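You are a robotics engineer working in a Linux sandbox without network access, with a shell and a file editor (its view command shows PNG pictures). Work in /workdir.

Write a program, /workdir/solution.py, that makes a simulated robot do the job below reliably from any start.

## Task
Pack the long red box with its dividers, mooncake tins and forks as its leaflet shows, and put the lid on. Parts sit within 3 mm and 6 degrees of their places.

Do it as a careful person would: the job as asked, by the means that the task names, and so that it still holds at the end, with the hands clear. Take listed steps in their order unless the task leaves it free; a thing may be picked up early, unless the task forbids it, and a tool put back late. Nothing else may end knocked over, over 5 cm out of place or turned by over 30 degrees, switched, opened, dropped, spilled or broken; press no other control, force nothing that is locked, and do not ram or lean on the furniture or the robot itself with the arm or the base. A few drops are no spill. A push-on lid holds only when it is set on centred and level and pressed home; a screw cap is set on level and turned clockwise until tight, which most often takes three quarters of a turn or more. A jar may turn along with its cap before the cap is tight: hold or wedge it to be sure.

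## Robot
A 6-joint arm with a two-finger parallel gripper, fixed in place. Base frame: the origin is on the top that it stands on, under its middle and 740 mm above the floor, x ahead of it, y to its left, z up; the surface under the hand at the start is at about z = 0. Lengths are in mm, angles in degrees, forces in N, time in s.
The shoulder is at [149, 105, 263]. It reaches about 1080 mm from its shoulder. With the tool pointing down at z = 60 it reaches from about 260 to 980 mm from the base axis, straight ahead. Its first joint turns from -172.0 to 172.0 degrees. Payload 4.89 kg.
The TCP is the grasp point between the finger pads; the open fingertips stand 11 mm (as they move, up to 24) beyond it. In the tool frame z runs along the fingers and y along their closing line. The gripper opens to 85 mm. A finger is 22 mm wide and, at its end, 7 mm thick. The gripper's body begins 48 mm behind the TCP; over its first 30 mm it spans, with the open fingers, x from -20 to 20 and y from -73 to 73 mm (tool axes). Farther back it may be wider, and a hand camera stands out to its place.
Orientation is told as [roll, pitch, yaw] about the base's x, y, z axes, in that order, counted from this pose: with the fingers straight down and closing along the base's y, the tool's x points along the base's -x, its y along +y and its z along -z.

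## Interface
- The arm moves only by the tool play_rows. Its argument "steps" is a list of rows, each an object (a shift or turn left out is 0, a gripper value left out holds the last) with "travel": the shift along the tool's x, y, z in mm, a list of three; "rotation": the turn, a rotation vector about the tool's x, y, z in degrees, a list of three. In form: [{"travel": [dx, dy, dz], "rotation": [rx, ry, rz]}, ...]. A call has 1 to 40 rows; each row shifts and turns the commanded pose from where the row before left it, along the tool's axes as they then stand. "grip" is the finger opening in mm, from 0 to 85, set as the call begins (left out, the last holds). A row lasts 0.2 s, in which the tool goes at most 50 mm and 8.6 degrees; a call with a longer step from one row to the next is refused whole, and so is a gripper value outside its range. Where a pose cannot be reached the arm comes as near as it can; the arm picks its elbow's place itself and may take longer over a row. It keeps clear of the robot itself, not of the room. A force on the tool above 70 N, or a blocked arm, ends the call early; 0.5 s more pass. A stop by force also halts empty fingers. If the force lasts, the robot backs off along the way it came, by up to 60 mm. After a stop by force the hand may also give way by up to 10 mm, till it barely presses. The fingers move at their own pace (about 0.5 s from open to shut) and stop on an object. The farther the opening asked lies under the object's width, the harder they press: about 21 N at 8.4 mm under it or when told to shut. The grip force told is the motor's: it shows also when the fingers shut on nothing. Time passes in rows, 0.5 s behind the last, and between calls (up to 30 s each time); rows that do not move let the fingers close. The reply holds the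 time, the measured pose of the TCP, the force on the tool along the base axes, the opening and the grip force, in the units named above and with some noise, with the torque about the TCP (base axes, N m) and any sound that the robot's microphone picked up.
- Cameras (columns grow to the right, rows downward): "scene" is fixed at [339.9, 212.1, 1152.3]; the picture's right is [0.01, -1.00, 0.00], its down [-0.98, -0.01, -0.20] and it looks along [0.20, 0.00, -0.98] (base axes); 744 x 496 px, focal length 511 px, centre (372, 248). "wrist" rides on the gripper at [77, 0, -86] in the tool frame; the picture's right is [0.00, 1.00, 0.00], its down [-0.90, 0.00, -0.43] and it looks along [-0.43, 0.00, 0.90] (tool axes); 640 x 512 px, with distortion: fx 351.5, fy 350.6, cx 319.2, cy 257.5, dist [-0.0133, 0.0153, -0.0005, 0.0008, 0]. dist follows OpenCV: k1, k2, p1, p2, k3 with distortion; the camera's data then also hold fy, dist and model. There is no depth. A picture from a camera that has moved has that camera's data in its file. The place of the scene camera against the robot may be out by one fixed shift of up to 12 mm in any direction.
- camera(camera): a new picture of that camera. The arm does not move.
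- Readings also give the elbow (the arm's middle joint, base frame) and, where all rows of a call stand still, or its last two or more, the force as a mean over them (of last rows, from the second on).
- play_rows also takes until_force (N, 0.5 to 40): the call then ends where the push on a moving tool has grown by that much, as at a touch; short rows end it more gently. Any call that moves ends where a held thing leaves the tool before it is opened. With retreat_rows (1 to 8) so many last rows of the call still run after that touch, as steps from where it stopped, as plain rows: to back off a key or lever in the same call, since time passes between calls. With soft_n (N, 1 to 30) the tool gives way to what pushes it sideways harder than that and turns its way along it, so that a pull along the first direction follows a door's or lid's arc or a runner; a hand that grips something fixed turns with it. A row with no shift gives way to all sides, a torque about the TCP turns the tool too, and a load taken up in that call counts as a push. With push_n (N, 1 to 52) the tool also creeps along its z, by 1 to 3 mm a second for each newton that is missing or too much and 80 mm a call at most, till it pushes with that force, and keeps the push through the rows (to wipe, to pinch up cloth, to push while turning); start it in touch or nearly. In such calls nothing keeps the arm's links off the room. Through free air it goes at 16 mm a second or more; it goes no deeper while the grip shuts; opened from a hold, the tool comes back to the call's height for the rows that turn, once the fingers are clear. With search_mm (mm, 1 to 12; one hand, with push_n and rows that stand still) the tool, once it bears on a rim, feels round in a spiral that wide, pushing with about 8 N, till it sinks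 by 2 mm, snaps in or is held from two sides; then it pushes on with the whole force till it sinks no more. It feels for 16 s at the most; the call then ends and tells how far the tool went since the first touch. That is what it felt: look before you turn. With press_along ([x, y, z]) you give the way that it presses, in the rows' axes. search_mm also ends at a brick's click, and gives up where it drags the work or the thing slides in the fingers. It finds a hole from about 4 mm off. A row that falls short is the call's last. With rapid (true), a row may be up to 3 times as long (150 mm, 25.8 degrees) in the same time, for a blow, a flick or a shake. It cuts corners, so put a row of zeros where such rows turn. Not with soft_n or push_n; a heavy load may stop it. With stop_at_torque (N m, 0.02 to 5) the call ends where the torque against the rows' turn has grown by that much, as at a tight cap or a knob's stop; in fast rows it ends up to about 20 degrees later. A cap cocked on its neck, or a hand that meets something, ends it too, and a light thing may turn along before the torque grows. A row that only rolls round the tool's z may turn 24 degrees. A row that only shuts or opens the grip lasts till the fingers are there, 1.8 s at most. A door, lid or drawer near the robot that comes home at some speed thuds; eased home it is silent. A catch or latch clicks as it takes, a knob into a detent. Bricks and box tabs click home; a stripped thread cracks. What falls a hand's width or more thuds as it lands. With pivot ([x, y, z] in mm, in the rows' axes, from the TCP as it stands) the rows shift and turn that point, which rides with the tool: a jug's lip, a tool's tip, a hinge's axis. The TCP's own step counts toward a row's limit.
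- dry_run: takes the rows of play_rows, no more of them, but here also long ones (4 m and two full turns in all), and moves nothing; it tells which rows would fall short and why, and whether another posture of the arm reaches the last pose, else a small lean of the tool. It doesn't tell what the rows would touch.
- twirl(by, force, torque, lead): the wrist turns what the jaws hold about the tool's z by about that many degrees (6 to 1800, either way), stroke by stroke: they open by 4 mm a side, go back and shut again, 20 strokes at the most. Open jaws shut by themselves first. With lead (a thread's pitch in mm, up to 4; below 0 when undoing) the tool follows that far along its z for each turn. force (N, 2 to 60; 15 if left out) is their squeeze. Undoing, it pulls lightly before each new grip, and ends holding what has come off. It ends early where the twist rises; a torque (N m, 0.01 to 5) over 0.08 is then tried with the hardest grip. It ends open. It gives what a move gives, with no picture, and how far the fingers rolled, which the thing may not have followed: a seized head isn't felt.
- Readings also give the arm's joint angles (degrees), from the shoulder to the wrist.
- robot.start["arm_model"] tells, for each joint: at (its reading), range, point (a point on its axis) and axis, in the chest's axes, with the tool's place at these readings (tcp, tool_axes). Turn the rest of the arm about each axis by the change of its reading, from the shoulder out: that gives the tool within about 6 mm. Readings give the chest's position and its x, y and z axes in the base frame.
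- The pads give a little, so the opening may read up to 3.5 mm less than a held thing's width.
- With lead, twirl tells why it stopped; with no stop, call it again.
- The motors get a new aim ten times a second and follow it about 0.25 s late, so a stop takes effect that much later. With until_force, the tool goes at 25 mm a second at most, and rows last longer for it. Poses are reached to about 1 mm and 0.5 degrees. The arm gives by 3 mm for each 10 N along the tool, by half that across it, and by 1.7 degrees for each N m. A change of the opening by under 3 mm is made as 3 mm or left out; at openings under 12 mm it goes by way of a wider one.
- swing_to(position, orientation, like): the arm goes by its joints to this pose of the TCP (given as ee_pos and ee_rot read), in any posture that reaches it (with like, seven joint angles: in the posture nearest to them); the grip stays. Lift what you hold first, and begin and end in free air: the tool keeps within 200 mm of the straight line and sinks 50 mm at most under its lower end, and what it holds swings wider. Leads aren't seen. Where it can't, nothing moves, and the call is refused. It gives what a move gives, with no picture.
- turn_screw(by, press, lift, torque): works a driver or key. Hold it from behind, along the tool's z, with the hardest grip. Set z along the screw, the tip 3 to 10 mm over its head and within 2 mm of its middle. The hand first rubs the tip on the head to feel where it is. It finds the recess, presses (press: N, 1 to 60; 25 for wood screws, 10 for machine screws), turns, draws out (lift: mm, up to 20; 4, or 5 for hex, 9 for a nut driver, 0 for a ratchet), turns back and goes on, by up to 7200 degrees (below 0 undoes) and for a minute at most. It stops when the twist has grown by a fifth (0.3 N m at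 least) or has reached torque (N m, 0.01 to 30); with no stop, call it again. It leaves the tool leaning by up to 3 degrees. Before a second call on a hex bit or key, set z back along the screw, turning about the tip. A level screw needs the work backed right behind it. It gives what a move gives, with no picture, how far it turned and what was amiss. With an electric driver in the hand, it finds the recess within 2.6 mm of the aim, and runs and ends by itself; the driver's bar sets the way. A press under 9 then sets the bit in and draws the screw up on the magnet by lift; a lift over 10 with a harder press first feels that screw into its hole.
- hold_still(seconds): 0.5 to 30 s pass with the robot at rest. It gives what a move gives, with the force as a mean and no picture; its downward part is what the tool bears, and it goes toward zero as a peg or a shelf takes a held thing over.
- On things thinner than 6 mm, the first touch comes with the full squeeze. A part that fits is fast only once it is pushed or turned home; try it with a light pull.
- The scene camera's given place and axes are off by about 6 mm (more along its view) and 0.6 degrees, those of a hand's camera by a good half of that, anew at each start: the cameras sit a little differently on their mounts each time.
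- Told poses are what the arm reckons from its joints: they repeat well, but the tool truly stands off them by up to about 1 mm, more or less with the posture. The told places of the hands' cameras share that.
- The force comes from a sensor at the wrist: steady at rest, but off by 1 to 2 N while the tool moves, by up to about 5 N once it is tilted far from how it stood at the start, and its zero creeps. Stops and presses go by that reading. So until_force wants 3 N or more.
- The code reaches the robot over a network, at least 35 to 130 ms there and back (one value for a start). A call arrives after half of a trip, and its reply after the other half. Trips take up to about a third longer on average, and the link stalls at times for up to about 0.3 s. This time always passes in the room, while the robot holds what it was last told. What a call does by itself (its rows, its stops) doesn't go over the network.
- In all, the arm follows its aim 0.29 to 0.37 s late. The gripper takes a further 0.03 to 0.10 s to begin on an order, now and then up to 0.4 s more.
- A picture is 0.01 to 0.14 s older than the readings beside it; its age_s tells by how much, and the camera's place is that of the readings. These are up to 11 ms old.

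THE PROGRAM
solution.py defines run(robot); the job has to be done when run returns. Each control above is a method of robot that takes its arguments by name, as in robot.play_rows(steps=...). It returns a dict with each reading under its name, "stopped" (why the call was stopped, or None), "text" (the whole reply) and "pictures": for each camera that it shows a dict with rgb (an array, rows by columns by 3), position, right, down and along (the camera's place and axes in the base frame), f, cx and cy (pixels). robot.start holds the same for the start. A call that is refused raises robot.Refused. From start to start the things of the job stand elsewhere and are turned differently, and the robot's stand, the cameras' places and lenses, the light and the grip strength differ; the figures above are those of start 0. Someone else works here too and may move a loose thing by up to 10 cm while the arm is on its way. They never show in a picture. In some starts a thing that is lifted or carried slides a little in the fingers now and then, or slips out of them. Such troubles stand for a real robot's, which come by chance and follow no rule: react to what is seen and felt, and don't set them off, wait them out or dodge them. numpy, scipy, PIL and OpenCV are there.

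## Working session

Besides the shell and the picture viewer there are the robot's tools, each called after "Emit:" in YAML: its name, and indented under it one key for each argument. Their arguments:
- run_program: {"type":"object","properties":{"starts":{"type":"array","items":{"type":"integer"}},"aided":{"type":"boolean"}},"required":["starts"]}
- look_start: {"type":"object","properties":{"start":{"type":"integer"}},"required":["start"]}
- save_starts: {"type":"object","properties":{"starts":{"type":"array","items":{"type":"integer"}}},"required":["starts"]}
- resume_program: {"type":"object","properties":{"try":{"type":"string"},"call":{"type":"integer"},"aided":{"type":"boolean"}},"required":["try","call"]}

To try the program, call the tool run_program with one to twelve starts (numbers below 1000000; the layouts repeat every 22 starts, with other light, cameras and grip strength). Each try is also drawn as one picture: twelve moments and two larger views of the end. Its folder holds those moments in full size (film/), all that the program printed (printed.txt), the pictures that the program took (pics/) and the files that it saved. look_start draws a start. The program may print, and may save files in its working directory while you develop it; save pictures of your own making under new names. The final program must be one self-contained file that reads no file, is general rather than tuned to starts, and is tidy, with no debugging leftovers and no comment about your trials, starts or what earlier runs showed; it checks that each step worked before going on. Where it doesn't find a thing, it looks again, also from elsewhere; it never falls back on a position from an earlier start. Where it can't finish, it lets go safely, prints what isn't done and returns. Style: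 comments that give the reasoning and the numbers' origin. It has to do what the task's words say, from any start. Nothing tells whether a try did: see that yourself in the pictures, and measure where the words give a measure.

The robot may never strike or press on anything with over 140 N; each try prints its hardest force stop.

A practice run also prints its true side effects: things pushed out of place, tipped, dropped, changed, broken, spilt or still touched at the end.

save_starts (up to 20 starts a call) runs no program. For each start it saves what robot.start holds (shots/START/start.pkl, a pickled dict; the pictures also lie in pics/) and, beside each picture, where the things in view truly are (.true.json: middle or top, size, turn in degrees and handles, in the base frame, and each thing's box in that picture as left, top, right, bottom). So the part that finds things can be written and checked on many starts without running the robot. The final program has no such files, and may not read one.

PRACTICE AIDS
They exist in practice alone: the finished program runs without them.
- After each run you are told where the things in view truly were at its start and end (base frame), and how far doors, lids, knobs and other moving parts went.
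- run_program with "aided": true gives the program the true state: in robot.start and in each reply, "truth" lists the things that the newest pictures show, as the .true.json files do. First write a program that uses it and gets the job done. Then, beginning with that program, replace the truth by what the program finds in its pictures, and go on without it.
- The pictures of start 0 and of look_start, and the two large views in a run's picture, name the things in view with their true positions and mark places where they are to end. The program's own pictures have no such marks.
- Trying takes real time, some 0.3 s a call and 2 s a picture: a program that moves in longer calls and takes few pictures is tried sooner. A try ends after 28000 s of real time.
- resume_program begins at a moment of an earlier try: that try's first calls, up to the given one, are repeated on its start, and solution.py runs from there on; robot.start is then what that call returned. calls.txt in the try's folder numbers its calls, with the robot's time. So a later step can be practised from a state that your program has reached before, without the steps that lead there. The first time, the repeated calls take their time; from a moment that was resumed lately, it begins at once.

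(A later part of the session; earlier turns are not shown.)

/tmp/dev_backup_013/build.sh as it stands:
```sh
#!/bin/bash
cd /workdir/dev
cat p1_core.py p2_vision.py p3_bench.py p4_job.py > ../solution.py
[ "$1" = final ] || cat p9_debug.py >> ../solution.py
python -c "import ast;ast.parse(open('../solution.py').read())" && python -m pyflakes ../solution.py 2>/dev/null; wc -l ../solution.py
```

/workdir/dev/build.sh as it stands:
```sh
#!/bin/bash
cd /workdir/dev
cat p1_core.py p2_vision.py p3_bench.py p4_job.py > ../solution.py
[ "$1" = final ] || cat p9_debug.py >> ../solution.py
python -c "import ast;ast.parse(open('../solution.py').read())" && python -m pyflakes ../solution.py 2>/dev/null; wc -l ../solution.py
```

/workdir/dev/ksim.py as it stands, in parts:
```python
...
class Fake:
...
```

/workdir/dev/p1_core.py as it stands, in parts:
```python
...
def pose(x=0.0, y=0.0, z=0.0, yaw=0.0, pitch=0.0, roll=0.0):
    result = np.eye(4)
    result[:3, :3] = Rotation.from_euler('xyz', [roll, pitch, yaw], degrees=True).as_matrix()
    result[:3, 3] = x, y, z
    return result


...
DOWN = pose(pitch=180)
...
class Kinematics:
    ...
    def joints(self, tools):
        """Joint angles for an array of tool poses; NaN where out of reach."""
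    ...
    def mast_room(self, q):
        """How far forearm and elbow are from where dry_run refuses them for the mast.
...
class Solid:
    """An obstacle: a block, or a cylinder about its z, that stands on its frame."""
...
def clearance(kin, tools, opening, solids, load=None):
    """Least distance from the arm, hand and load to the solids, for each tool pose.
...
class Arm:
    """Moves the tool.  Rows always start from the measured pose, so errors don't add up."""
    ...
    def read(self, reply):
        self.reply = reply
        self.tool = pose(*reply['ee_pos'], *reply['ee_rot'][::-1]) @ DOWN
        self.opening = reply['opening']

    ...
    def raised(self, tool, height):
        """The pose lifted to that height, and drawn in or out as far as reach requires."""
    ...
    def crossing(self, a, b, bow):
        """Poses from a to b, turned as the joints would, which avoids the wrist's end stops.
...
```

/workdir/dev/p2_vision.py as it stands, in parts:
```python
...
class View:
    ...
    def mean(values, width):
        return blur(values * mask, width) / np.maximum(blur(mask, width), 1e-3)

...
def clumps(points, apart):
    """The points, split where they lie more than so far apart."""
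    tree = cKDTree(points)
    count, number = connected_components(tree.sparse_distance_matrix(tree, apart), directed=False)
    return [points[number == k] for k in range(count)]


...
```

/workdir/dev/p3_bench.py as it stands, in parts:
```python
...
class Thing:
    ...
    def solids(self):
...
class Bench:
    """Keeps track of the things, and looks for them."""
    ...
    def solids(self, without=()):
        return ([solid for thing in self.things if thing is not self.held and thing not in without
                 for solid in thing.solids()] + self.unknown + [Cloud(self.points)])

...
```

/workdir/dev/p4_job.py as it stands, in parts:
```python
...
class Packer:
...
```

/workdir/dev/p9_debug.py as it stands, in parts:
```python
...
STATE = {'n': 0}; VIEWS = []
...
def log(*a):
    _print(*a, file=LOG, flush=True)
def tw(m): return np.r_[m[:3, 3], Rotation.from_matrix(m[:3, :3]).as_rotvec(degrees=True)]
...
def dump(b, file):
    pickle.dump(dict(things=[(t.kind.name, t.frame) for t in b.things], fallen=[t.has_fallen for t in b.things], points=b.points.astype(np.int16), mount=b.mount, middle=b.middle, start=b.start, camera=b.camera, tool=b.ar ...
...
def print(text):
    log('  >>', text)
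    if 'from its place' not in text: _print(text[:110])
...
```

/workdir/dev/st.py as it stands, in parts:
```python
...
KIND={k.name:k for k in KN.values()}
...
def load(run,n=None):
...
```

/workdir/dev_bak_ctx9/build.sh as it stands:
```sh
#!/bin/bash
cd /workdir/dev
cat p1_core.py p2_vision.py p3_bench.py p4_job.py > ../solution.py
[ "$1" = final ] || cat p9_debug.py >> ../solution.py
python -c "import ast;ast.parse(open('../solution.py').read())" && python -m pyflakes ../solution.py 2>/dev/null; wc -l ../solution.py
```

```bash
cd /workdir/dev; sed -n 95,475p p1_core.py
```

```text
    return poses


# --------------------------------------------------------------------------
# The arm's geometry
# --------------------------------------------------------------------------

class Kinematics:
    """Closed-form kinematics of the arm in the posture that it starts in.

    Shoulder, elbow and first wrist joint turn about parallel axes, so they form
    a planar chain; the hand hangs at a fixed offset to the left of that plane.
    """

    # The arm meets itself once the elbow is bent by 160 degrees (dry_run), and
    # below 12 degrees it is so nearly stretched that small steps swing it widely.
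    ELBOW = (12, 156)
    MAST = np.array([-85, -169])    # the axis of the robot's own mast

    def __init__(self, start):
        model = start['arm_model']
        point = np.array(model['point']) + start['chest position']
        left, across = np.array(model['axis'][1]), np.array(model['axis'][5])
        wrist = point[5] + across * ((point[6] - point[5]) @ across)

        def in_plane(a, b):
            return norm(np.cross(point[b] - point[a], left))

        self.origin = point[0]
        self.upper, self.fore = in_plane(1, 3), in_plane(3, 4)
        self.link = norm(wrist - point[5])
        self.offset = (wrist - point[0]) @ left
        self.hand = norm(np.array(model['tcp']) + start['chest position'] - wrist)
        self.limits = np.delete(np.array(model['range']), 2, axis=0) + [3, -3]
        self.limits[2] = self.ELBOW

    @staticmethod
    def plane(q1):
        """Unit vectors ahead in the arm's plane and to the left of it."""
        cos, sin = np.cos(q1), np.sin(q1)
        return np.stack([cos, sin, 0 * q1], -1), np.stack([-sin, cos, 0 * q1], -1)

    def joints(self, tools):
        """Joint angles for an array of tool poses; NaN where out of reach."""
        axis_x, axis_z = tools[:, :3, 0], tools[:, :3, 2]
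        wrist = tools[:, :3, 3] - self.hand * axis_z - self.origin
        with np.errstate(invalid='ignore'):
            q1 = (np.arctan2(wrist[:, 1], wrist[:, 0])
                  - np.arcsin(self.offset / norm(wrist[:, :2], axis=1)))
            ahead, left = self.plane(q1)
            link = np.cross(axis_z, left)
            link /= norm(link, axis=1)[:, None]
            end = wrist - self.link * link
            reach, rise = (end * ahead).sum(1), end[:, 2]
            q3 = np.arccos((reach ** 2 + rise ** 2 - self.upper ** 2 - self.fore ** 2)
                           / (2 * self.upper * self.fore))
            q2 = np.arctan2(reach, rise) - np.arctan2(self.fore * np.sin(q3),
                                                      self.upper + self.fore * np.cos(q3))
            q4 = q2 + q3 + np.arctan2(link[:, 2], (link * ahead).sum(1))
            q5 = np.arccos((axis_z * left).sum(1))
            q6 = np.arctan2(-(axis_x * np.cross(axis_z, link)).sum(1), -(axis_x * link).sum(1))
            q = np.degrees(np.stack([q1, q2, q3, q4, q5, q6], 1))
            # 90 mm keeps the wrist housing in front of the base column.
            good = ((q >= self.limits[:, 0]) & (q <= self.limits[:, 1])).all(1) & (reach > 90)
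        q[~good | (self.mast_room(q) < 0)] = np.nan
        return q

    def mast_room(self, q):
        """How far forearm and elbow are from where dry_run refuses them for the mast.

        The forearm is thickest at its ends, and the elbow's housing reaches 185 mm to the left.
        """
        elbow, end, _, left = self.chain(q)
        share = np.linspace(0, 1, 11)[:, None, None]
        least = np.interp(share[:, 0], (0.2, 0.3, 0.6, 0.7), (87, 70, 70, 94))
        forearm, housing = (norm((elbow + share * run)[..., :2] - self.MAST, axis=2)
                            for run in (end - elbow, 185 * left))
        return np.minimum(forearm - least, housing - 108).min(0)

    def chain(self, q):
        """Elbow, forearm's end, wrist link's direction and the plane's left."""
        q = np.radians(q)
        ahead, left = self.plane(q[:, 0])

        def along(angle):
            return ahead * np.sin(angle)[:, None] + np.outer(np.cos(angle), [0, 0, 1])

        elbow = self.origin + self.upper * along(q[:, 1])
        end = elbow + self.fore * along(q[:, 1] + q[:, 2])
        return elbow, end, along(np.pi / 2 + q[:, 1] + q[:, 2] - q[:, 3]), left

    def tools(self, q):
        """Tool poses for an array of joint angles."""
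        _, end, link, left = self.chain(q)
        q5, q6 = np.radians(q[:, 4:5]), np.radians(q[:, 5:6])
        axis_z = left * np.cos(q5) + np.cross(left, link) * np.sin(q5)
        axis_x = -link * np.cos(q6) - np.cross(axis_z, link) * np.sin(q6)
        tcp = end + self.offset * left + self.link * link + self.hand * axis_z
        poses = np.tile(np.eye(4), (len(q), 1, 1))
        poses[:, :3] = np.stack([axis_x, np.cross(axis_z, axis_x), axis_z, tcp], 2)
        return poses

    def radius(self, point):
        return norm(np.asarray(point)[:2] - self.origin[:2])


def fingertip(opening):
    """How far the fingertips stand beyond the TCP.

    Each finger swings on a 57.5 mm link, which gives the 11 mm told for the
    open hand and the 24 mm at which shut fingers touch the table.
    """
    return np.sqrt(57.5 ** 2 - (opening / 2 - 5.5) ** 2) - 33


def hand_spheres(opening):
    """The hand as spheres (x, y, z, radius) in the tool frame.

    The fingers are traced closely, as they work next to other things.  The
    rest is measured in scene pictures and has about 5 mm to spare.
    """
    half, tip = opening / 2, fingertip(opening)
    knee = np.array([56 + opening * 0.07, -64 - opening * 0.28])
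    knuckle = np.array([half + 25, tip - 51])
    outline = [(half + 1, tip - 1, 1), (half + 6, tip - 1, 1), (half + 6, tip - 9, 4),
               (half + 8, tip - 19, 6), (half + 10, tip - 30, 6), (half + 15, tip - 41, 8),
               (*knuckle, 9), (*(knuckle + knee) / 2, 9), (*knee, 10)]
    fingers = [(x * (11 - min(radius, 4)), side * y, z, radius)
               for y, z, radius in outline for side in (-1, 1) for x in (-1, 0, 1)]
    body = [(0, 0, z, 44) for z in (-100, -135, -170, -205)]
    return np.array(fingers + body + [(0, 0, -242, 58), (83, 0, -97, 27), (55, 0, -108, 16),
                                      (-44, 0, -100, 32)], float)


class Solid:
    """An obstacle: a block, or a cylinder about its z, that stands on its frame."""

    def __init__(self, frame, size, is_round=False):
        self.into = inv(frame)
        self.half = np.array(size, float) / 2
        self.is_round = is_round

    def distance(self, points):
        local = np.abs(apply(self.into, points) - [0, 0, self.half[2]])
        if self.is_round:
            out = np.stack([norm(local[..., :2], axis=-1), local[..., 2]], -1) - self.half[1:]
        else:
            out = local - self.half
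        return norm(np.maximum(out, 0), axis=-1) + np.minimum(out.max(-1), 0)

    def hides(self, eye, points, or_backs=False):
        """Which points lie behind the solid's block (or else before it), to within a millimetre."""
        middle = np.array([0, 0, self.half[2]])
        return is_blocked(apply(self.into, eye) - middle, apply(self.into, points) - middle,
                          -self.half - 1, self.half + 1)[not or_backs]


# The table, and the robot's own plate, base column and mast as the pictures show them.
FIXED_SOLIDS = [Solid(pose(z=-100), (4000, 4000, 100)),
                Solid(pose(21, -40.5, 68), (262, 355, 34)),
                Solid(pose(60, 0, 100), (160, 160, 240), True),
                Solid(pose(*Kinematics.MAST, 100), (90, 90, 1200), True)]


def clearance(kin, tools, opening, solids, load=None):
    """Least distance from the arm, hand and load to the solids, for each tool pose.

    It is minus infinity for a pose out of reach.  load holds points of a carried
    thing in the tool frame.
    """
    q = kin.joints(tools)
    reachable = ~np.isnan(q[:, 0])
    result = np.full(len(tools), -np.inf)
    if not reachable.any():
        return result
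    tools = tools[reachable]
    spheres = hand_spheres(opening)
    if load is not None:
        spheres = np.vstack([spheres, np.column_stack([load, np.zeros(len(load))])])
    hand = spheres[:, :3] @ tools[:, :3, :3].transpose(0, 2, 1) + tools[:, None, :3, 3]
    elbow, end, _, left = kin.chain(q[reachable])
    # The forearm and the two wrist housings are about 45 mm in radius; 54 leaves a margin.
    links = np.stack([end + (elbow - end) * share for share in np.linspace(0, 0.8, 8)]
                     + [end + left * side for side in (-20, 65, kin.offset)], 1)
    least = np.min([(solid.distance(hand) - spheres[:, 3]).min(1)
                    for solid in FIXED_SOLIDS + solids], 0)
    for solid in solids:
        least = np.minimum(least, solid.distance(links).min(1) - 54)
    # Pointing down, the forearm reaches 90 mm past its end, and it has to clear the loose things.
    least = np.minimum(least, end[:, 2] - 155)
    # The upper arm (radius 62) runs beside the plane, on the same side as the hand.
    upper = (elbow - kin.origin)[:, None]
    away = hand - (kin.origin + kin.offset * left)[:, None]
    share = np.clip((away * upper).sum(2, keepdims=True) / kin.upper ** 2, 0, 1)
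    own = (norm(away - share * upper, axis=2) - spheres[:, 3]).min(1) - 62
    result[reachable] = np.minimum(least, own)
    return result


# --------------------------------------------------------------------------
# Moving
# --------------------------------------------------------------------------

class Arm:
    """Moves the tool.  Rows always start from the measured pose, so errors don't add up."""

    FAST = 45           # mm a row; the limits are 50 mm and 8.6 degrees
    TOUCH = 6.0         # N; the moving sensor's noise reaches 4 N
    MARGIN = 12         # mm kept from everything while travelling
    LOOSE = 67          # just over the lid's knob, which is the tallest of the job's things

    def __init__(self, robot):
        self.robot = robot
        self.kin = Kinematics(robot.start)
        self.trail = []     # the poses from which it has travelled
        self.bumps = []     # and those at which it has met something unseen
        self.read(robot.start)

    def read(self, reply):
        self.reply = reply
        self.tool = pose(*reply['ee_pos'], *reply['ee_rot'][::-1]) @ DOWN
        self.opening = reply['opening']

    def play(self, poses, rest=2, **options):
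        """Runs through the poses and rests; tells whether the call was stopped early.

        Two still rows let the lagging arm settle, which pictures need.
        """
        rows, last = [], self.tool
        for target in poses:
            step = inv(last) @ target
            rows.append({'travel': step[:3, 3].tolist(),
                         'rotation': Rotation.from_matrix(step[:3, :3]).as_rotvec(degrees=True).tolist()})
            last = target
        rows += [{'travel': [0, 0, 0]}] * rest
        for first in range(0, len(rows), 40):
            self.read(self.robot.play_rows(steps=rows[first:first + 40], **options))
            stop = self.reply['stopped']
            if stop:
                self.bumps += [self.tool] * ('blocked' in stop or 'passed its limit' in stop)
                return True
        return False

    def grip(self, opening):
        self.play([], rest=3, grip=float(opening))

    def holds(self, width):
        """Whether the fingers bear on something so wide.

        The pads give, so the opening may read up to 3.5 mm less.  A light grip doesn't shut that
        far even on nothing, so the force, 3 N or more with a hold, has to show too.
        """
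        return self.opening > max(width - 4, 1.5) and self.reply['grip_force'] > 1.5

    def move(self, goal, step=15):
        """A straight move through free air."""
        if self.play(line(self.tool, goal, step)) or gap(self.tool, goal)[0] > 6:
            raise Trouble(f"a move ended early: {self.reply['stopped'] or 'out of reach'}")

    def settle(self, goal):
        """Moves to the goal and takes out the millimetre that a move may miss by."""
        for _ in range(4):
            distance, angle = gap(self.tool, goal)
            if distance < 0.3 and angle < 0.17:
                break
            self.move(goal, 10)

    def feel(self, goal, step, limit=TOUCH):
        """Moves straight until something pushes back; tells whether it got to the goal.

        The force stop also trips on noise.  That happens anywhere, whereas a real
        obstacle stops the tool twice at the same place.
        """
        stopped_at = None
        while self.play(line(self.tool, goal, step), until_force=limit):
            if 'as much as was asked' not in self.reply['stopped']:
                raise Trouble(f"a guarded move ended: {self.reply['stopped']}")
            if gap(self.tool, goal)[0] < 2.5:
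                break
            if stopped_at is not None and gap(self.tool, stopped_at)[0] < 1.5:
                return False
            stopped_at = self.tool
        return True

    def raised(self, tool, height):
        """The pose lifted to that height, and drawn in or out as far as reach requires."""
        out = tool[:2, 3] - self.kin.origin[:2]
        lift = max(0, height - tool[2, 3])
        for share in (0, 0.3, -0.3, 0.7, -0.7, 1.2):
            lifted = shifted(tool, *(-share * lift * out / norm(out)), lift)
            if not np.isnan(self.kin.joints(lifted[None])).any():
                return lifted
        return None

    def crossing(self, a, b, bow):
        """Poses from a to b, turned as the joints would, which avoids the wrist's end stops.

        With bow 0 the TCP goes straight; with 1 it follows the joints' arc round the base.
        """
        ends = self.kin.joints(np.array([a, b]))
        count = max(1, int(gap(a, b)[0] / self.FAST))
        while True:
            share = np.linspace(0, 1, count + 1)[:, None]
            poses = self.kin.tools(ends[0] + share * (ends[1] - ends[0]))
            straight = a[:3, 3] + share * (b[:3, 3] - a[:3, 3])
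            poses[:, :3, 3] = straight + [bow, bow, 0] * (poses[:, :3, 3] - straight)
            longest = (np.array([gap(p, n) for p, n in zip(poses, poses[1:])]) / [self.FAST, 8]).max()
            if longest <= 1:
                return poses[1:]
            count = int(count * longest) + 1

    def arch(self, start, goal, room, lowest):
        """The lowest clear way up, across and down, or None; room gives the poses' clearance."""
        # Where an end lies closer to something than the margin, the way only must not get worse.
        need = np.minimum(room(np.array([start, goal])) - 1, self.MARGIN)
        lowest = max(min(start[2, 3], goal[2, 3]), lowest)
        for height in np.arange(lowest, max(520, lowest + 90), 15):
            a, b = self.raised(start, height), self.raised(goal, height)
            if a is None or b is None:
                continue
            up, down = line(start, a, 25), line(b, goal, 25)
            if room(up).min() < need[0] or room(down).min() < need[1]:
                continue
            # Only a short crossing may be as tight as its ends.
            least = max(need.min(), 1) if gap(a, b)[0] < 60 else self.MARGIN
            for bow in (0, 0.5, 1):
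                across = self.crossing(a, b, bow)
                between = np.concatenate([line(p, n, 15) for p, n in zip([a, *across], across)])
                if room(between).min() >= least:
                    # Each leg's last pose is repeated, as the lagging arm would cut the corner.
                    legs = (start, up), (a, across), (b, down)
                    return [p for first, leg in legs if max(gap(first, leg[-1])) > 0.05 or len(leg) > 1
                            for p in (*leg, leg[-1])]
        return None

    def sidestep(self, room):
        """A level step to where there is most room above: out from under the robot's plate, say."""
        need = min(room(self.tool[None])[0] - 1, self.MARGIN)

        def worth(end):
            if room(line(self.tool, end, 5)).min() < need:
                return -np.inf
            above = room(line(end, shifted(end, z=80), 10)).min()
            return min(above, 2 * self.MARGIN) - 0.05 * gap(self.tool, end)[0]

        return max([self.tool] + [shifted(self.tool, *apply(pose(yaw=bearing), (length, 0, 0)))
                                  for length in (25, 50, 100) for bearing in range(0, 360, 30)], key=worth)

    def route(self, goal, solids, load=None):
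        """A clear way to the goal, or None.  Low is best: what slips out then has least way to fall."""
        def room(poses):
            return clearance(self.kin, poses, max(self.opening, 0), solids, load)

        if room(goal[None])[0] < -2:
            return None
        # A loose thing may have been moved unseen, so the way passes over the tallest of them.
        hang = self.tool[2, 3] - apply(self.tool, [(0, 0, 24)] if load is None else load)[:, 2].min()
        way = self.arch(self.tool, goal, room, self.LOOSE + hang)
        if way is not None:
            return way
        aside = self.sidestep(room)
        way = self.arch(aside, goal, room, self.LOOSE + hang)
        if way is not None:
            return [*line(self.tool, aside, 10), aside, *way]
        # Out of a nook beside the mast, the only way may be the one that led in.
        for earlier in [tool for tool in self.trail[::-1] if gap(tool, self.tool)[0] > 60][:2]:
            back = self.arch(self.tool, earlier, room, self.LOOSE + hang)
            way = back and self.arch(earlier, goal, room, self.LOOSE + hang)
            if way:
                return back + way
        return None

    def travel(self, goal, solids, load=None):
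        way = self.route(goal, solids, load)
        if way is None:
            raise Trouble('there is no clear way for the arm')
        self.trail.append(self.tool)
        if self.play(way, rest=1) or gap(self.tool, goal)[0] > 10:
            raise Trouble(f"a move ended early: {self.reply['stopped'] or 'out of reach'}")
```

View /workdir/runs/052_start106/film.png

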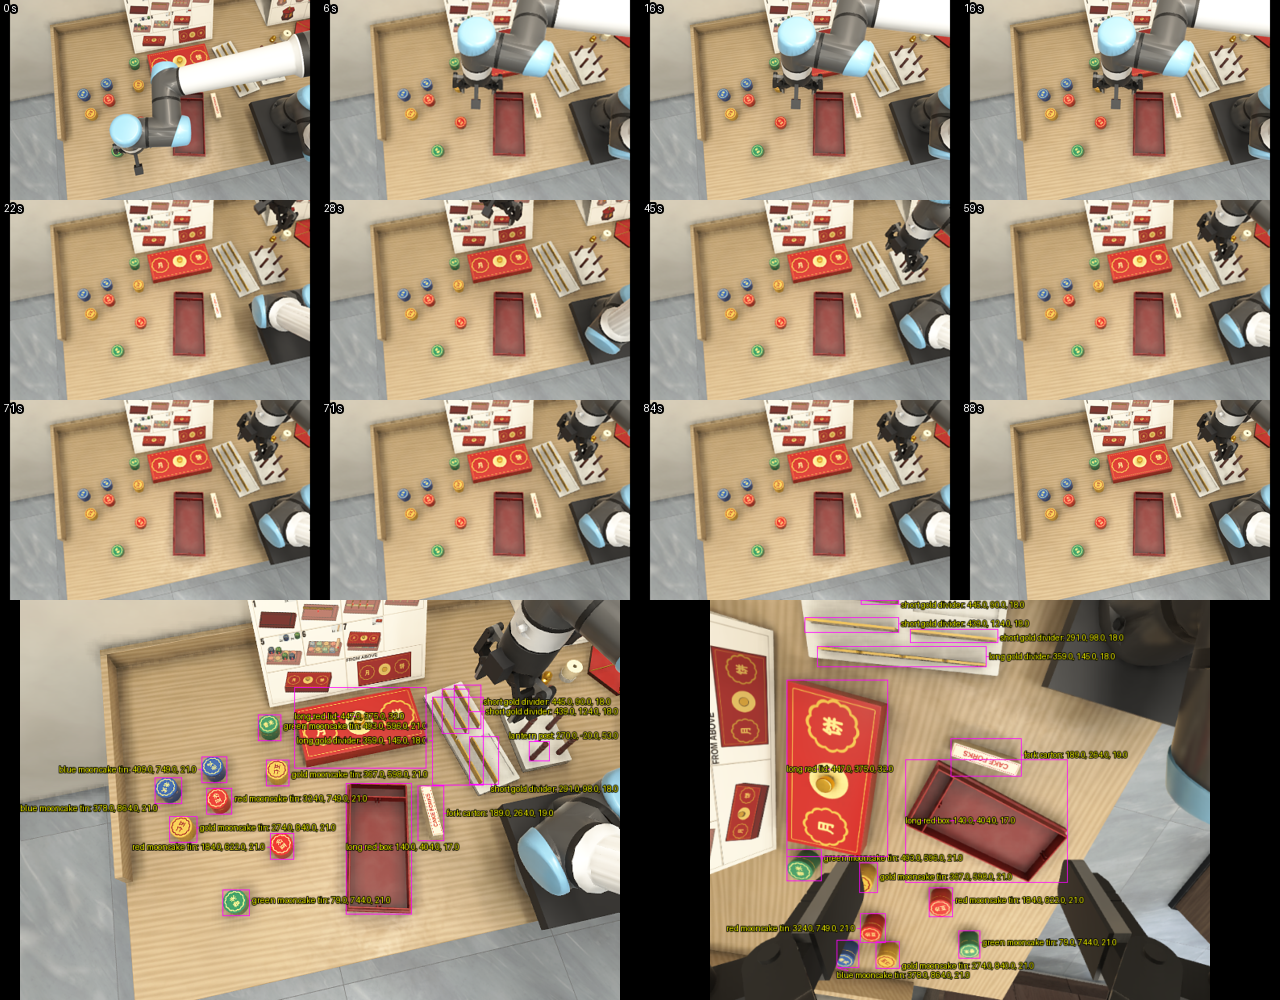

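```bash
cd /workdir/dev; cat p9_debug.py; grep -n "def \|^class " p4_job.py | tail -45; sed -n '/def recover/,$p' p4_job.py; ./build.sh
```

```text
# ======== development only ========
import pickle, time, traceback
np.set_printoptions(precision=1, suppress=True, linewidth=160)
LOG = open('log.txt', 'w')
STATE = {'n': 0}; VIEWS = []
_print = print
def log(*a):
    _print(*a, file=LOG, flush=True)
def tw(m): return np.r_[m[:3, 3], Rotation.from_matrix(m[:3, :3]).as_rotvec(degrees=True)]
class Spy:
    def __init__(self, robot):
        self.robot, self.start, self.Refused = robot, robot.start, robot.Refused
    def __getattr__(self, name):
        def call(**k):
            STATE['n'] += 1
            r = getattr(self.robot, name)(**k)
            if name == 'camera':
                b = STATE.get('bench'); STATE['pic'] = STATE.get('pic', 0) + 1
                log(f"  #{STATE['n']} camera {k['camera']} p{STATE['pic']}")
                if b: VIEWS.append(dict(n=STATE['n'], tool=b.arm.tool, opening=b.arm.opening, truth=r.get('truth'), t=b.arm.reply['time_s'], mount=b.mount, held=b.held and (b.things.index(b.held), b.held.in_hand), things=[(t.kind.name, t.frame) for t in b.things]))
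            elif r.get('stopped') or r.get('heard') or any('reach' in key for key in r):
                log(f"  #{STATE['n']} {name} t={r.get('time_s')} pos={r.get('ee_pos')} open={r.get('opening')} F={r.get('wrist_force')} stopped={str(r.get('stopped')).replace('the force on the tool changed by as much as was asked; the commanded pose now lies on the row', 'FORCE').replace(chr(39) + 's line, as far along as the tool got', '')} heard={r.get('heard')}", [(key, r[key]) for key in r if 'reach' in key])
            return r
        return call
_fit = fit
def fit(kind, views, frame, *a, **k):
    r = _fit(kind, views, frame, *a, **k)
    import sys
    who = sys._getframe(1).f_code.co_name
    if who not in ('measure', 'detect') and not (who == '<genexpr>' and r[1] < .5): log(f'    fit[{who}] {kind} q={r[1]:.2f} d={tw(inv(frame) @ r[0])} sd={r[2]}')
    return r
def traced(cls, name, show):
    f = getattr(cls, name)
    def g(self, *a, **k):
        log(f"{name} #{STATE['n']} t={self.arm.reply['time_s']} cpu={time.process_time():.0f}", show(self, *a))
        STATE['bench'] = getattr(self, 'bench', self)
        if name in SAVE: dump(self.bench if hasattr(self, 'bench') else self, f"state{STATE['n']}.pkl")
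        try:
            r = f(self, *a, **k)
            return r
        except Trouble as e:
            log(f'  TROUBLE in {name}: {e}'); raise
    setattr(cls, name, g)
SAVE = ('pack', 'take', 'drag')
def dump(b, file):
    pickle.dump(dict(things=[(t.kind.name, t.frame) for t in b.things], fallen=[t.has_fallen for t in b.things], points=b.points.astype(np.int16), mount=b.mount, middle=b.middle, start=b.start, camera=b.camera, tool=b.arm.tool), open(file, 'wb'))
def th(t): return f'{t.kind} at {t.position} yaw {yaw_of(t.frame):.1f}' + f' FALLEN tilt {tilt_of(t.frame):.0f}' * bool(t.has_fallen)
def hd(h): return f'hold {h[:3, 3]} yaw {yaw_of(h @ DOWN):.0f} lean {tilt_of(h @ DOWN):.0f}'
traced(Bench, 'overview', lambda s, t, *a: f'{t} missing {list(map(str, s.missing()))}')
traced(Bench, 'calibrate', lambda s: f'{len(s.points)} points')
traced(Bench, 'locate', lambda s, t: th(t))
traced(Packer, 'pack', lambda s, k, p, *a: f'{k.kind} mount {tw(s.bench.mount)}')
def gn(g): return next(n for n, d in (('plain', GRIPS), ('round', {0: ROUND_TIN}), ('ends', {0: BY_ITS_ENDS}), ('head', {0: ON_ITS_HEAD}), ('edges', BY_ITS_EDGES), ('scoop', SCOOPS)) if g in d.values())
traced(Packer, 'take', lambda s, t, g, n: f'{th(t)} {gn(g)} {hd(g.holds[n])} tool lean {tilt_of(t.frame @ g.aims[n] @ DOWN):.0f}')
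traced(Packer, 'set_down', lambda s, t, g: f'{t.kind} open {s.arm.opening} to {g[:3, 3]} tilt {tilt_of(g):.0f}')
traced(Packer, 'drag', lambda s, t: th(t))
traced(Packer, 'square', lambda s, t, turn: f'{th(t)} {turn:.1f}')
traced(Packer, 'inspect_dividers', lambda s: '')
_round = Bench.look_round
def look_round(self, thing, place, last):
    r = _round(self, thing, place, last); t = Thing(thing.kind, r[0])
    log(f"look_round #{STATE['n']} {place} -> {r[1] > .4} {thing.kind} middle {t.middle} tilt {tilt_of(t.frame):.0f} yaw {yaw_of(t.frame):.0f} q={r[1]:.2f} cpu={time.process_time():.0f}")
    return r
_holds = Arm.holds
def holds(self, width):
    r = _holds(self, width)
    if width in (24, 38) or not r: log(f"  >> holds {width}: {r} open {self.opening} force {self.reply['grip_force']}")
    return r
Arm.holds = holds
Bench.look_round = look_round
traced(Packer, 'put', lambda s, t, g, *a: f'open {s.arm.opening} grip {s.arm.reply["grip_force"]}')
traced(Packer, 'level', lambda s, t: '')
_moved = Bench.moved
def moved(self, thing, frame):
    if gap(thing.frame, frame)[0] > 8: log(f'  MOVED {thing.kind} {tw(inv(thing.frame) @ frame)}')
    _moved(self, thing, frame)
Bench.moved = moved
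_placed = Packer.is_placed
def is_placed(self, thing, place, view):
    thing.miss = None; r = _placed(self, thing, place, view)
    if thing.miss: log(f'  >> {thing.kind}: {thing.miss[0]:.1f} mm and {thing.miss[1]:.1f} degrees from its place')
    return r
Packer.is_placed = is_placed
traced(Packer, 'recover', lambda s: f'open {s.arm.opening} at {s.arm.tool[:3, 3]}')
def print(text):
    log('  >>', text)
    if 'from its place' not in text: _print(text[:110])
_run = run
def run(robot):
    try: _run(Spy(robot))
    finally: pickle.dump(VIEWS, open('views.pkl', 'wb'))
    log(f'end cpu={time.process_time():.0f}')
80:def ways(kind, place):
85:def laid(kind, spot, roll):
91:def backed(tools, distance, is_aslant):
96:class Planner:
99:    def __init__(self, bench):
102:    def room(self, thing, tools, opening):
110:    def effort(self, thing, tools, opening, distances, is_aslant=False):
121:    def skew(self, kind, holds):
133:    def taking(self, thing, grip, frame):
144:    def choose(self, thing, grip, goals, is_for_box):
164:    def pick(self, things, places):
166:        def cost(thing, place):
172:    def on_the_table(self, thing, roll=0):
192:    def on_a_tin(self, thing, rolls):
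204:    def for_scooping(self, thing):
210:    def options(self, thing, place):
232:    def plan(self, thing, place):
240:    def stroke(self, thing, starts, shift):
247:    def ways_out(self, thing):
267:class Packer:
271:    def __init__(self, robot):
281:    def follow(self, tin):
289:    def take(self, thing, grip, number):
324:    def let_go(self, thing, frame):
331:    def set_down(self, thing, goal):
342:    def drag(self, thing):
362:    def in_hand(self, thing):
377:    def hover(self, thing, place, aside=0, turn=0):
387:    def line_up(self, thing, place):
411:    def put_aside(self, thing):
416:    def find_box(self, thing):
425:    def level(self, thing):
453:    def thread(self, thing, target):
464:        def dipped(along, depth, rise):
477:    def put(self, thing, place):
507:    def square(self, thing, turn):
526:    def recover(self):
546:    def error(self, thing, place):
555:    def is_placed(self, thing, place, view):
571:    def inspect_dividers(self):
589:    def pack(self, thing, place):
622:    def survey(self):
631:    def run(self):
647:    def give_up(self):
660:def run(robot):
    def recover(self):
        """Gets the hand clear after a step that failed."""
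        bench, arm = self.bench, self.arm
        thing = bench.held
        if 'out of reach' in arm.reply['text']:
            arm.bumps.append(arm.tool)
        if thing is not None and ('left the tool' in str(arm.reply['stopped']) or not arm.holds(thing.grip.width)):
            # The arm stops some 70 mm past where the part slipped out.
            frame = arm.tool @ thing.in_hand
            back = (thing.origin - frame)[:2, 3]
            thing.frame = pose(*frame[:2, 3] + back * min(0.5, 70 / (norm(back) + 1)), 0, yaw_of(frame))
            bench.held, thing.has_fallen, self.is_shaken = None, True, True
        if bench.held is None:
            arm.grip(min(arm.opening + 10, 85))
            if abs(arm.tool[2, 1]) > 0.4:
                arm.play(line(arm.tool, backed(arm.tool, 40, True), 8))
        arm.play(line(arm.tool, shifted(arm.tool, z=np.clip(130 - arm.tool[2, 3], 0, 60)), 8))

    # ----- the steps

    def error(self, thing, place):
        """How far a thing's middle is from its place in the box, in mm and degrees.

        The long divider counts by its ends, which have to stand between the box's ribs.
        """
        spots = [pose(x, 0, thing.kind.size[2] / 2) for x in ((-127, 127) if thing.kind is LONG else (0,))]
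        return min((max(gap(thing.frame @ spot, self.bench.box.frame @ way @ spot) for spot in spots)
                    for way in ways(thing.kind, place)), key=lambda error: error[1])

    def is_placed(self, thing, place, view):
        bench = self.bench
        if view is None or self.error(thing, place)[0] > 20:
            return False
        bench.confirm(bench.box, view)
        # A divider was felt to reach the floor, but its foot may have slid sideways.
        spread = (0.5, 3, FIXED, 6, FIXED, 2) if isinstance(thing.kind, Divider) else RESTING
        if thing.kind is CARTON:
            spread = 10, 10, 5, FIXED, 5, 10
        frame, quality, _ = fit(thing.kind, [view], thing.frame, spread, (5, 3, 2, 2), bench.screens(thing))
        thing.miss = distance, angle = self.error(Thing(thing.kind, frame), place)
        # 3 mm and 6 degrees are allowed.  Room is left for the measurement's error, less of it once
        # two more goes haven't helped.
        share = 0.73 if thing.attempts < 4 else 0.93
        return quality > thing.kind.GOOD and distance < 3 * share and angle < 6 * share

    def inspect_dividers(self):
        """Only their notches hold the short dividers, so a part that falls on one can turn it."""
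        bench, self.is_shaken = self.bench, False
        shorts = [(thing, place) for thing, place in self.done if thing.kind is SHORT]
        for _ in range(3 if shorts else 0):
            view, is_square = bench.locate(bench.box), True
            for thing, place in shorts:
                right = bench.box.frame @ place
                frame, quality, _ = max((fit(SHORT, [view], right @ pose(yaw=turn), (0.5, 1, FIXED, 2, FIXED, 4),
                                             (7, 4, 3, 2), bench.screens(thing)) for turn in range(-28, 29, 4)),
                                        key=lambda found: found[1])
                turn = yaw_of(inv(right) @ frame)
                if quality > Plain.GOOD and abs(turn) > 3.5:
                    thing.frame, is_square = frame, False
                    self.square(thing, turn)
            if is_square:
                return

    def pack(self, thing, place):
        """Brings a part to its place; returns the view that shows it there."""
        bench, searches = self.bench, 0
        for _ in range(self.TRIES):
            thing.attempts += 1
            try:
                if bench.held is None:
                    view = bench.locate(thing)
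                    if self.is_shaken and not thing.has_fallen:
                        self.inspect_dividers()
                    if self.is_placed(thing, place, view):
                        return view
                plan = self.planner.plan(thing, place)
                if plan is None and thing.has_fallen and bench.held is None:
                    self.drag(thing)
                    continue
                if plan is None:
                    raise Trouble(f'no grip suits the {thing.kind}')
                grip, number, goal, is_for_box = plan
                if bench.held is None:
                    self.take(thing, grip, number)
                if is_for_box:
                    self.put(thing, inv(bench.box.frame) @ goal)
                else:
                    self.set_down(thing, goal)
            except self.faults as trouble:
                print(f'Trying again: {trouble}')
                self.recover()
                searches += isinstance(trouble, NotFound)
                if searches == self.SEARCHES:
                    raise
        raise Trouble(f'the {thing.kind} could not be put in its place')

    def survey(self):
        for _ in range(3):
            try:
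                return self.bench.survey()
            except self.faults as trouble:
                print(f'Trying again: {trouble}')
                self.recover()
        raise Trouble('the table could not be surveyed')

    def run(self):
        bench = self.bench
        self.survey()
        for name, stage in STAGES.items():
            for number, (kind, place) in enumerate(stage):
                thing = self.planner.pick([thing for thing in bench.all(kind) if thing not in dict(self.done)],
                                          [later for like, later in stage[number:] if like is kind])
                view = self.pack(thing, place)
                self.done.append((thing, place))
            # A later part may have shifted an earlier one.
            for thing, place in self.done[-len(stage):-1]:
                if not self.is_placed(thing, place, view):
                    view = self.pack(thing, place)
            distance, angle = np.max([thing.miss for thing, _ in self.done[-len(stage):]], 0)
            print(f'{name}: in place to {distance:.1f} mm and {angle:.1f} degrees.')

    def give_up(self):
        """Sets down what is still held, right below the hand if need be, and lifts the hand clear."""
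        bench, arm = self.bench, self.arm
        if bench.held is not None:
            try:
                self.put_aside(bench.held)
            except self.faults:
                with contextlib.suppress(Trouble):
                    arm.feel(shifted(arm.tool, z=-arm.tool[2, 3]), 3)
                bench.held = None
        self.recover()


def run(robot):
    packer = Packer(robot)
    try:
        packer.run()
        print('The box is packed and its lid is on.')
    except packer.faults as trouble:
        packer.give_up()
        left = [kind for stage in STAGES.values() for kind, _ in stage][len(packer.done):]
        print(f"Not done: {trouble}. Still to pack: {', '.join(map(str, left))}.")
2529 ../solution.py
```

```bash
cd /workdir/dev; cat >> p9_debug.py <<'EOF'
_look_at = Bench.look_at
def look_at(self, points, distance, *a, **k):
    try: return _look_at(self, points, distance, *a, **k)
    except Trouble as e:
        log(f"  LOOK_AT failed #{STATE['n']} {e} target {points.mean(0)} d={distance} tool {tw(self.arm.tool @ DOWN)}")
        pickle.dump(dict(things=[(t.kind.name, t.frame) for t in self.things], fallen=[t.has_fallen for t in self.things], points=self.points.astype(np.int16), mount=self.mount, middle=self.middle, start=self.start, camera=self.camera, tool=self.arm.tool, trail=self.arm.trail, unknown=bool(self.unknown), args=(points, distance, a, k)), open(f"look{STATE['n']}.pkl", 'wb'))
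        raise
Bench.look_at = look_at
EOF
./build.sh; cat st.py
```

```text
2537 ../solution.py
# load a Packer from a saved state: P=load(run,file)
import sys; sys.argv=sys.argv[:1]
exec(open('/workdir/dev/ksim.py').read().split("if __name__")[0])
KIND={k.name:k for k in KN.values()}
NOTE=[]
def load(run,n=None):
    fs=sorted(glob.glob(f'/workdir/runs/{run}/state*.pkl'),key=lambda f:int(f.split('state')[1][:-4]))
    s=pickle.load(open(fs[-1] if n is None else f'/workdir/runs/{run}/state{n}.pkl','rb'))
    st=int(run.split('_start')[1])
    start=pickle.load(open(f'/workdir/shots/{st%22}/start.pkl','rb')); P=Packer(Fake(start)); b=P.bench; b.unknown=[]
    b.things=[Thing(KIND[n],f) for n,f in s['things']]; b.points=s['points'].astype(float); [setattr(t,'has_fallen',f) for t,f in zip(b.things,s.get('fallen',[]))]; b.middle=s['middle']; b.start=s['start']
    P.arm.tool=P.arm.robot.tool=s['tool']
    return P
```

Emit:
run_program:
  starts: [106]
  aided: false

```text
start 106: the program ran to its end; ended at 78 s after 31 calls; force stops 0; side effects: none; picture: runs/053_start106/film.png
truly, at the start (base frame, mm): long red box middle [140.0, 404.0, 17.0], turned -14.0 degrees; long gold divider middle [359.0, 145.0, 18.0], turned 10.0 degrees; short gold divider middle [291.0, 98.0, 18.0], turned 10.0 degrees; short gold divider middle [439.0, 124.0, 18.0], turned 10.0 degrees; short gold divider middle [445.0, 90.0, 18.0], turned 10.0 degrees; fork carton middle [189.0, 264.0, 19.0], turned -93.0 degrees; red mooncake tin middle [324.0, 749.0, 21.0], turned 14.0 degrees; red mooncake tin middle [184.0, 622.0, 21.0], turned 27.0 degrees; gold mooncake tin middle [274.0, 840.0, 21.0], turned 144.0 degrees; gold mooncake tin middle [367.0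, 598.0, 21.0], turned 159.0 degrees; green mooncake tin middle [493.0, 596.0, 21.0], turned -76.0 degrees; green mooncake tin middle [79.0, 744.0, 21.0], turned 24.0 degrees; blue mooncake tin middle [378.0, 864.0, 21.0], turned 150.0 degrees; blue mooncake tin middle [409.0, 749.0, 21.0], turned 35.0 degrees; long red lid middle [447.0, 375.0, 32.0], turned -90.0 degrees
truly, at the end (base frame, mm): long red box middle [140.0, 404.0, 17.0], turned -14.0 degrees; long gold divider middle [359.0, 145.0, 18.0], turned 10.0 degrees; short gold divider middle [291.0, 98.0, 18.0], turned 10.0 degrees; short gold divider middle [439.0, 124.0, 18.0], turned 10.0 degrees; short gold divider middle [445.0, 90.0, 18.0], turned 10.0 degrees; fork carton middle [189.0, 264.0, 19.0], turned -93.0 degrees; red mooncake tin middle [324.0, 749.0, 21.0], turned 14.0 degrees; red mooncake tin middle [184.0, 622.0, 21.0], turned 27.0 degrees; gold mooncake tin middle [274.0, 840.0, 21.0], turned 144.0 degrees; gold mooncake tin middle [367.0, 598.0, 21.0], turned 159.0 degrees; green mooncake tin middle [493.0, 596.0, 21.0], turned -76.0 degrees; green mooncake tin middle [79.0, 744.0, 21.0], turned 24.0 degrees; blue mooncake tin middle [378.0, 864.0, 21.0], turned 150.0 degrees; blue mooncake tin middle [409.0, 749.0, 21.0], turned 35.0 degrees; long red lid middle [447.0, 375.0, 32.0], turned -90.0 degrees; lantern post middle [270.0, -20.0, 53.0], turned -90.0 degrees
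Trying again: there is no place to look from
Trying again: there is no place to look from
Trying again: there is no place to look from
Not done: the table could not be surveyed. Still to pack: long divider, short divider, short divider, short di
```

```bash
cd /workdir/runs/053_start106; ls *.pkl; cut -c1-200 log.txt | head -70
```

```text
look23.pkl
look25.pkl
look27.pkl
views.pkl
overview #0 t=0.0 cpu=1 [267.5 510.7   0. ] missing ['lid', 'box', 'divider holder', 'fork carton', 'red tin', 'gold tin', 'green tin', 'blue tin']
  #2 camera wrist p1
  #4 camera wrist p2
  #6 camera wrist p3
  #7 camera scene p4
overview #7 t=5.6 cpu=10 [392.3  80.9   0. ] missing ['divider holder']
  #9 camera wrist p5
  #11 camera wrist p6
  #13 camera wrist p7
overview #13 t=20.2 cpu=12 [455.2 371.6   0. ] missing []
  #15 camera wrist p8
  #17 camera wrist p9
  #19 camera wrist p10
overview #19 t=27.6 cpu=14 [192.9 260.5   0. ] missing []
  #21 camera wrist p11
  #23 camera wrist p12
overview #23 t=41.0 cpu=17 [328.8 750.3   0. ] missing []
  LOOK_AT failed #23 there is no place to look from target [328.8 750.3   0. ] d=520 tool [250.8 220.1 415.2   0.1  -0.1 105.1]
  TROUBLE in overview: there is no place to look from
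  >> Trying again: there is no place to look from
recover #23 t=41.0 cpu=27 open 85.2 at [250.8 220.1 415.2]
overview #25 t=53.6 cpu=27 [267.5 510.7   0. ] missing []
  LOOK_AT failed #25 there is no place to look from target [267.5 510.7   0. ] d=520 tool [250.8 220.1 415.2   0.   -0.2 105.1]
  TROUBLE in overview: there is no place to look from
  >> Trying again: there is no place to look from
recover #25 t=53.6 cpu=36 open 85.2 at [250.8 220.1 415.2]
overview #27 t=64.7 cpu=36 [267.5 510.7   0. ] missing []
  LOOK_AT failed #27 there is no place to look from target [267.5 510.7   0. ] d=520 tool [250.8 220.1 415.2   0.   -0.2 105.1]
  TROUBLE in overview: there is no place to look from
  >> Trying again: there is no place to look from
recover #27 t=64.7 cpu=44 open 85.2 at [250.8 220.1 415.2]
recover #29 t=75.8 cpu=44 open 85.2 at [250.8 220.1 415.2]
  >> Not done: the table could not be surveyed. Still to pack: long divider, short divider, short divider, short divider, gold tin, gold tin, red tin, red tin, blue tin, blue tin, green tin, green tin
end cpu=44
```

```bash
cd /workdir/dev; cat > /tmp/a.py <<'EOF'
exec(open('st.py').read())
np.set_printoptions(precision=1, suppress=True, linewidth=160)
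s=pickle.load(open('/workdir/runs/053_start106/look23.pkl','rb'))
start=pickle.load(open(f'/workdir/shots/18/start.pkl','rb')); P=Packer(Fake(start)); b=P.bench
b.things=[Thing(KIND[n],f) for n,f in s['things']]; b.points=s['points'].astype(float); b.middle=s['middle']; b.start=s['start']
b.unknown=[Solid(pose(), (4000, 4000, b.start[2, 3] - 30))]
arm=P.arm; arm.tool=arm.robot.tool=s['tool']; arm.trail=s['trail']; arm.opening=85
print('start',b.start[:3,3]); print('q',arm.kin.joints(arm.tool[None]))
for t in arm.trail: print(t[:3,3], arm.kin.joints(t[None]), clearance(arm.kin,t[None],85,b.solids()), clearance(arm.kin,t[None],85,[]))
for sol in b.solids()[-2:]: print(type(sol).__name__, clearance(arm.kin,arm.tool[None],85,[sol]))
print('own',clearance(arm.kin,arm.tool[None],85,[]))
for g in clumps(b.points,9): print(len(g), g.min(0), g.max(0))
EOF
python - < /tmp/a.py
```

```text
start [ 39.8 641.9 247.8]
q [[ 21.6 -33.  117.5  84.5  89.9 -83.5]]
[ 39.8 641.9 247.8] [[ 79.8  23.8  90.7 114.5  90.   79.9]] [19.] [236.8]
[214.8 524.4 415.8] [[59.4  5.3 89.  94.3 90.1 74.6]] [59.] [371.6]
[203.4 481.1 415.5] [[58.  -1.  95.5 94.6 90.1 73.2]] [59.] [349.6]
[175.6 535.4 396.7] [[63.7  5.7 91.2 97.  90.1 78.9]] [59.] [371.3]
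[380.3 133.5 415.7] [[ -0.1 -23.7 112.9  88.9  90.   74.8]] [59.] [221.6]
[337.3 121.7 415.5] [[ -2.5 -30.9 116.5  85.4  90.1  72.4]] [59.] [184.4]
[369.7 172.9 396.9] [[  7.  -22.4 114.9  92.2  90.   81.9]] [59.] [220.4]
[416.3 409.7 416.9] [[34.7  4.7 89.5 94.3 90.1 79.4]] [59.] [370.3]
[447.5 441.7 417.1] [[35.6 10.9 82.3 93.4 90.1 80.4]] [59.] [371.7]
[387.9 438.5 397.6] [[39.1  5.5 91.3 97.1 90.1 83.9]] [59.] [371.2]
[207.2 207.9 415.7] [[ 22.9 -39.5 119.7  80.4  89.9 -82.2]] [59.] [146.7]
Solid [177.5]
Cloud [59.]
own [177.5]
271 [240. -48.  32.] [328.   8. 104.]
133 [ 256. -100.   32.] [284. -80. 100.]
15 [ 272. -372.   32.] [ 276. -360.   52.]
34 [ 276. -488.   32.] [ 320. -468.   36.]
154 [ 280. -420.   32.] [ 356. -300.   36.]
15 [ 292. -420.   32.] [ 316. -416.   36.]
297 [324. -36.  32.] [364.   0. 108.]
191 [ 328. -104.   32.] [356. -80. 104.]
19 [ 332. -532.   40.] [ 348. -524.   52.]
143 [ 396. -100.   32.] [424. -84. 108.]
171 [396. -44.  32.] [440. -12. 104.]
16 [400. -12.  32.] [440.   0.  36.]
42 [ 416. -532.   32.] [ 428. -508.   60.]
161 [ 460. -376.   32.] [ 516. -324.   48.]
180 [ 464. -256.   32.] [ 512. -188.   56.]
24 [ 476. -148.   32.] [ 492. -140.   44.]
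8953 [564. 152.  32.] [704. 592. 248.]
63 [ 580. -504.   32.] [ 600. -456.   52.]
1330 [ 580. -444.   32.] [ 660. -184.  148.]
25 [ 584. -160.   32.] [ 600. -148.   48.]
17 [684. 492. 224.] [696. 504. 232.]
744 [ 768. -116.   32.] [816. 116.  84.]
16 [768.  84.  32.] [784.  92.  40.]
```

```bash
cd /workdir/dev; cat >> /tmp/a.py <<'EOF'
print('----')
_route=Arm.route
def route(self, goal, solids, load=None):
    r=_route(self,goal,solids,load)
    print('goal',goal[:3,3],self.kin.joints(goal[None]),clearance(self.kin,goal[None],85,solids), r is not None)
    if not NOTE:
        NOTE.append(1)
        for h in np.arange(415,520,30):
            a,c=self.raised(self.tool,h),self.raised(goal,h)
            print(h,a is None,c is None)
            if a is None or c is None: continue
            for bow in (0,.5,1):
                ac=self.crossing(a,c,bow)
                print(bow, clearance(self.kin,ac,85,solids).round())
            q=self.kin.joints(ac); print(q[:8]); 
            e=self.kin.joints(np.array([a,c])); print(self.kin.mast_room(e[0]+np.linspace(0,1,15)[:,None]*(e[1]-e[0])))
    return r
Arm.route=route
p,d,a,k=s['args']
try: b.look_at(p,d,*a,**k)
except Trouble as e: print(e)
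print(arm.kin.mast_room(arm.kin.joints(np.array(arm.trail+[arm.tool]))))
EOF
python - < /tmp/a.py | sed -n '/^----/,$p' | cut -c1-170 | head -70
```

```text
----
goal [366.  713.3 416.4] [[ 56.8  41.2  37.7  78.9  90.  -78.2]] [59.] False
415 False False
0 [-inf -inf  59.  59.  59.  59.  59.  59.  59.  59.  59.  59.]
0.5 [-inf -inf  59.  59.  59.  59.  59.  59.  59.  59.  59.  59.]
1 [-inf -inf  59.  59.  59.  59.  59.  59.  59.  59.  59.  59.  59.]
[[  nan   nan   nan   nan   nan   nan]
 [  nan   nan   nan   nan   nan   nan]
 [ 29.8 -16.2 108.3  92.   89.9 -82.2]
 [ 32.5 -10.5 103.9  93.4  89.9 -81.8]
 [ 35.2  -4.8  99.   94.3  89.9 -81.4]
 [ 37.9   0.9  93.6  94.5  89.9 -81. ]
 [ 40.6   6.5  87.5  94.   90.  -80.6]
 [ 43.3  12.1  81.   93.1  90.  -80.2]]
[  1.2 -13.1 -11.8   5.7  34.2  68.6 105.9 144.6 183.6 222.2 260.  296.3 330.9 363.1 392.9]
445 False False
0 [-inf -inf  59.  59.  59.  59.  59.  59.  59.  59.  59.  59.]
0.5 [-inf -inf  59.  59.  59.  59.  59.  59.  59.  59.  59.  59.]
1 [-inf -inf  59.  59.  59.  59.  59.  59.  59.  59.  59.  59.  59.]
[[  nan   nan   nan   nan   nan   nan]
 [  nan   nan   nan   nan   nan   nan]
 [ 29.8 -16.1 103.8  87.8  89.9 -82.2]
 [ 32.5 -10.4  99.5  89.2  89.9 -81.8]
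 [ 35.2  -4.7  94.7  90.   89.9 -81.4]
 [ 37.9   1.   89.2  90.2  89.9 -81. ]
 [ 40.6   6.7  83.1  89.8  90.  -80.6]
 [ 43.3  12.3  76.4  88.7  90.  -80.2]]
[  0.1 -12.9  -9.4  10.1  39.9  75.3 113.5 152.8 192.3 231.3 269.3 305.8 340.4 372.5 402. ]
475 False False
0 [-inf -inf  59.  59.  59.  59.  59.  59.  59.  59.  59.  59.]
0.5 [-inf -inf -inf  59.  59.  59.  59.  59.  59.  59.  59.  59.  59.]
1 [-inf -inf -inf  59.  59.  59.  59.  59.  59.  59.  59.  59.  59.  59.]
[[  nan   nan   nan   nan   nan   nan]
 [  nan   nan   nan   nan   nan   nan]
 [  nan   nan   nan   nan   nan   nan]
 [ 30.3 -13.7  97.7  84.   89.9 -83.4]
 [ 32.9  -8.1  93.3  85.2  89.9 -82.8]
 [ 35.6  -2.6  88.3  85.7  89.9 -82.3]
 [ 38.2   3.   82.7  85.7  90.  -81.8]
 [ 40.9   8.5  76.6  85.1  90.  -81.3]]
[ 11.7  -6.7  -8.7   8.   38.1  75.1 115.7 157.6 199.8 241.4 281.7 320.1 356.3 389.4 419.4]
505 False False
0 [-inf -inf -inf  59.  59.  59.  59.  59.  59.  59.  59.  59.]
0.5 [-inf -inf -inf  59.  59.  59.  59.  59.  59.  59.  59.  59.  59.]
1 [-inf -inf -inf  59.  59.  59.  59.  59.  59.  59.  59.  59.  59.  59.]
[[  nan   nan   nan   nan   nan   nan]
 [  nan   nan   nan   nan   nan   nan]
 [  nan   nan   nan   nan   nan   nan]
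 [ 29.4 -15.5  94.6  79.1  89.9 -84.3]
 [ 32.1 -10.3  90.7  80.3  89.9 -83.7]
 [ 34.8  -5.1  86.2  81.1  89.9 -83.1]
 [ 37.5   0.2  81.2  81.4  90.  -82.5]
 [ 40.2   5.5  75.6  81.1  90.  -82. ]]
[ 16.3  -2.7  -7.7   4.6  30.4  64.  101.5 140.9 180.9 220.6 259.5 296.9 332.5 365.5 395.9]
goal [374.3 724.2 416.4] [[ 56.8  44.3  32.2  76.6  90.  -93.2]] [59.] False
goal [355.2 704.9 416.4] [[ 57.2  38.7  42.   80.7  90.  -62.8]] [59.] False
goal [379.5 736.8 416.4] [[  57.    48.1   25.5   73.5   90.  -108. ]] [59.] False
goal [342.5 699.6 416.4] [[ 57.8  36.8  45.2  82.   90.  -47.2]] [59.] False
goal [328.9 697.8 416.4] [[ 58.6  35.5  47.2  82.8  90.  -31.4]] [59.] False
there is no place to look from
[255.5 150.2 105.  149.9  63.2  84.7  41.9 148.2 193.  155.2  12.3   1.2]
```

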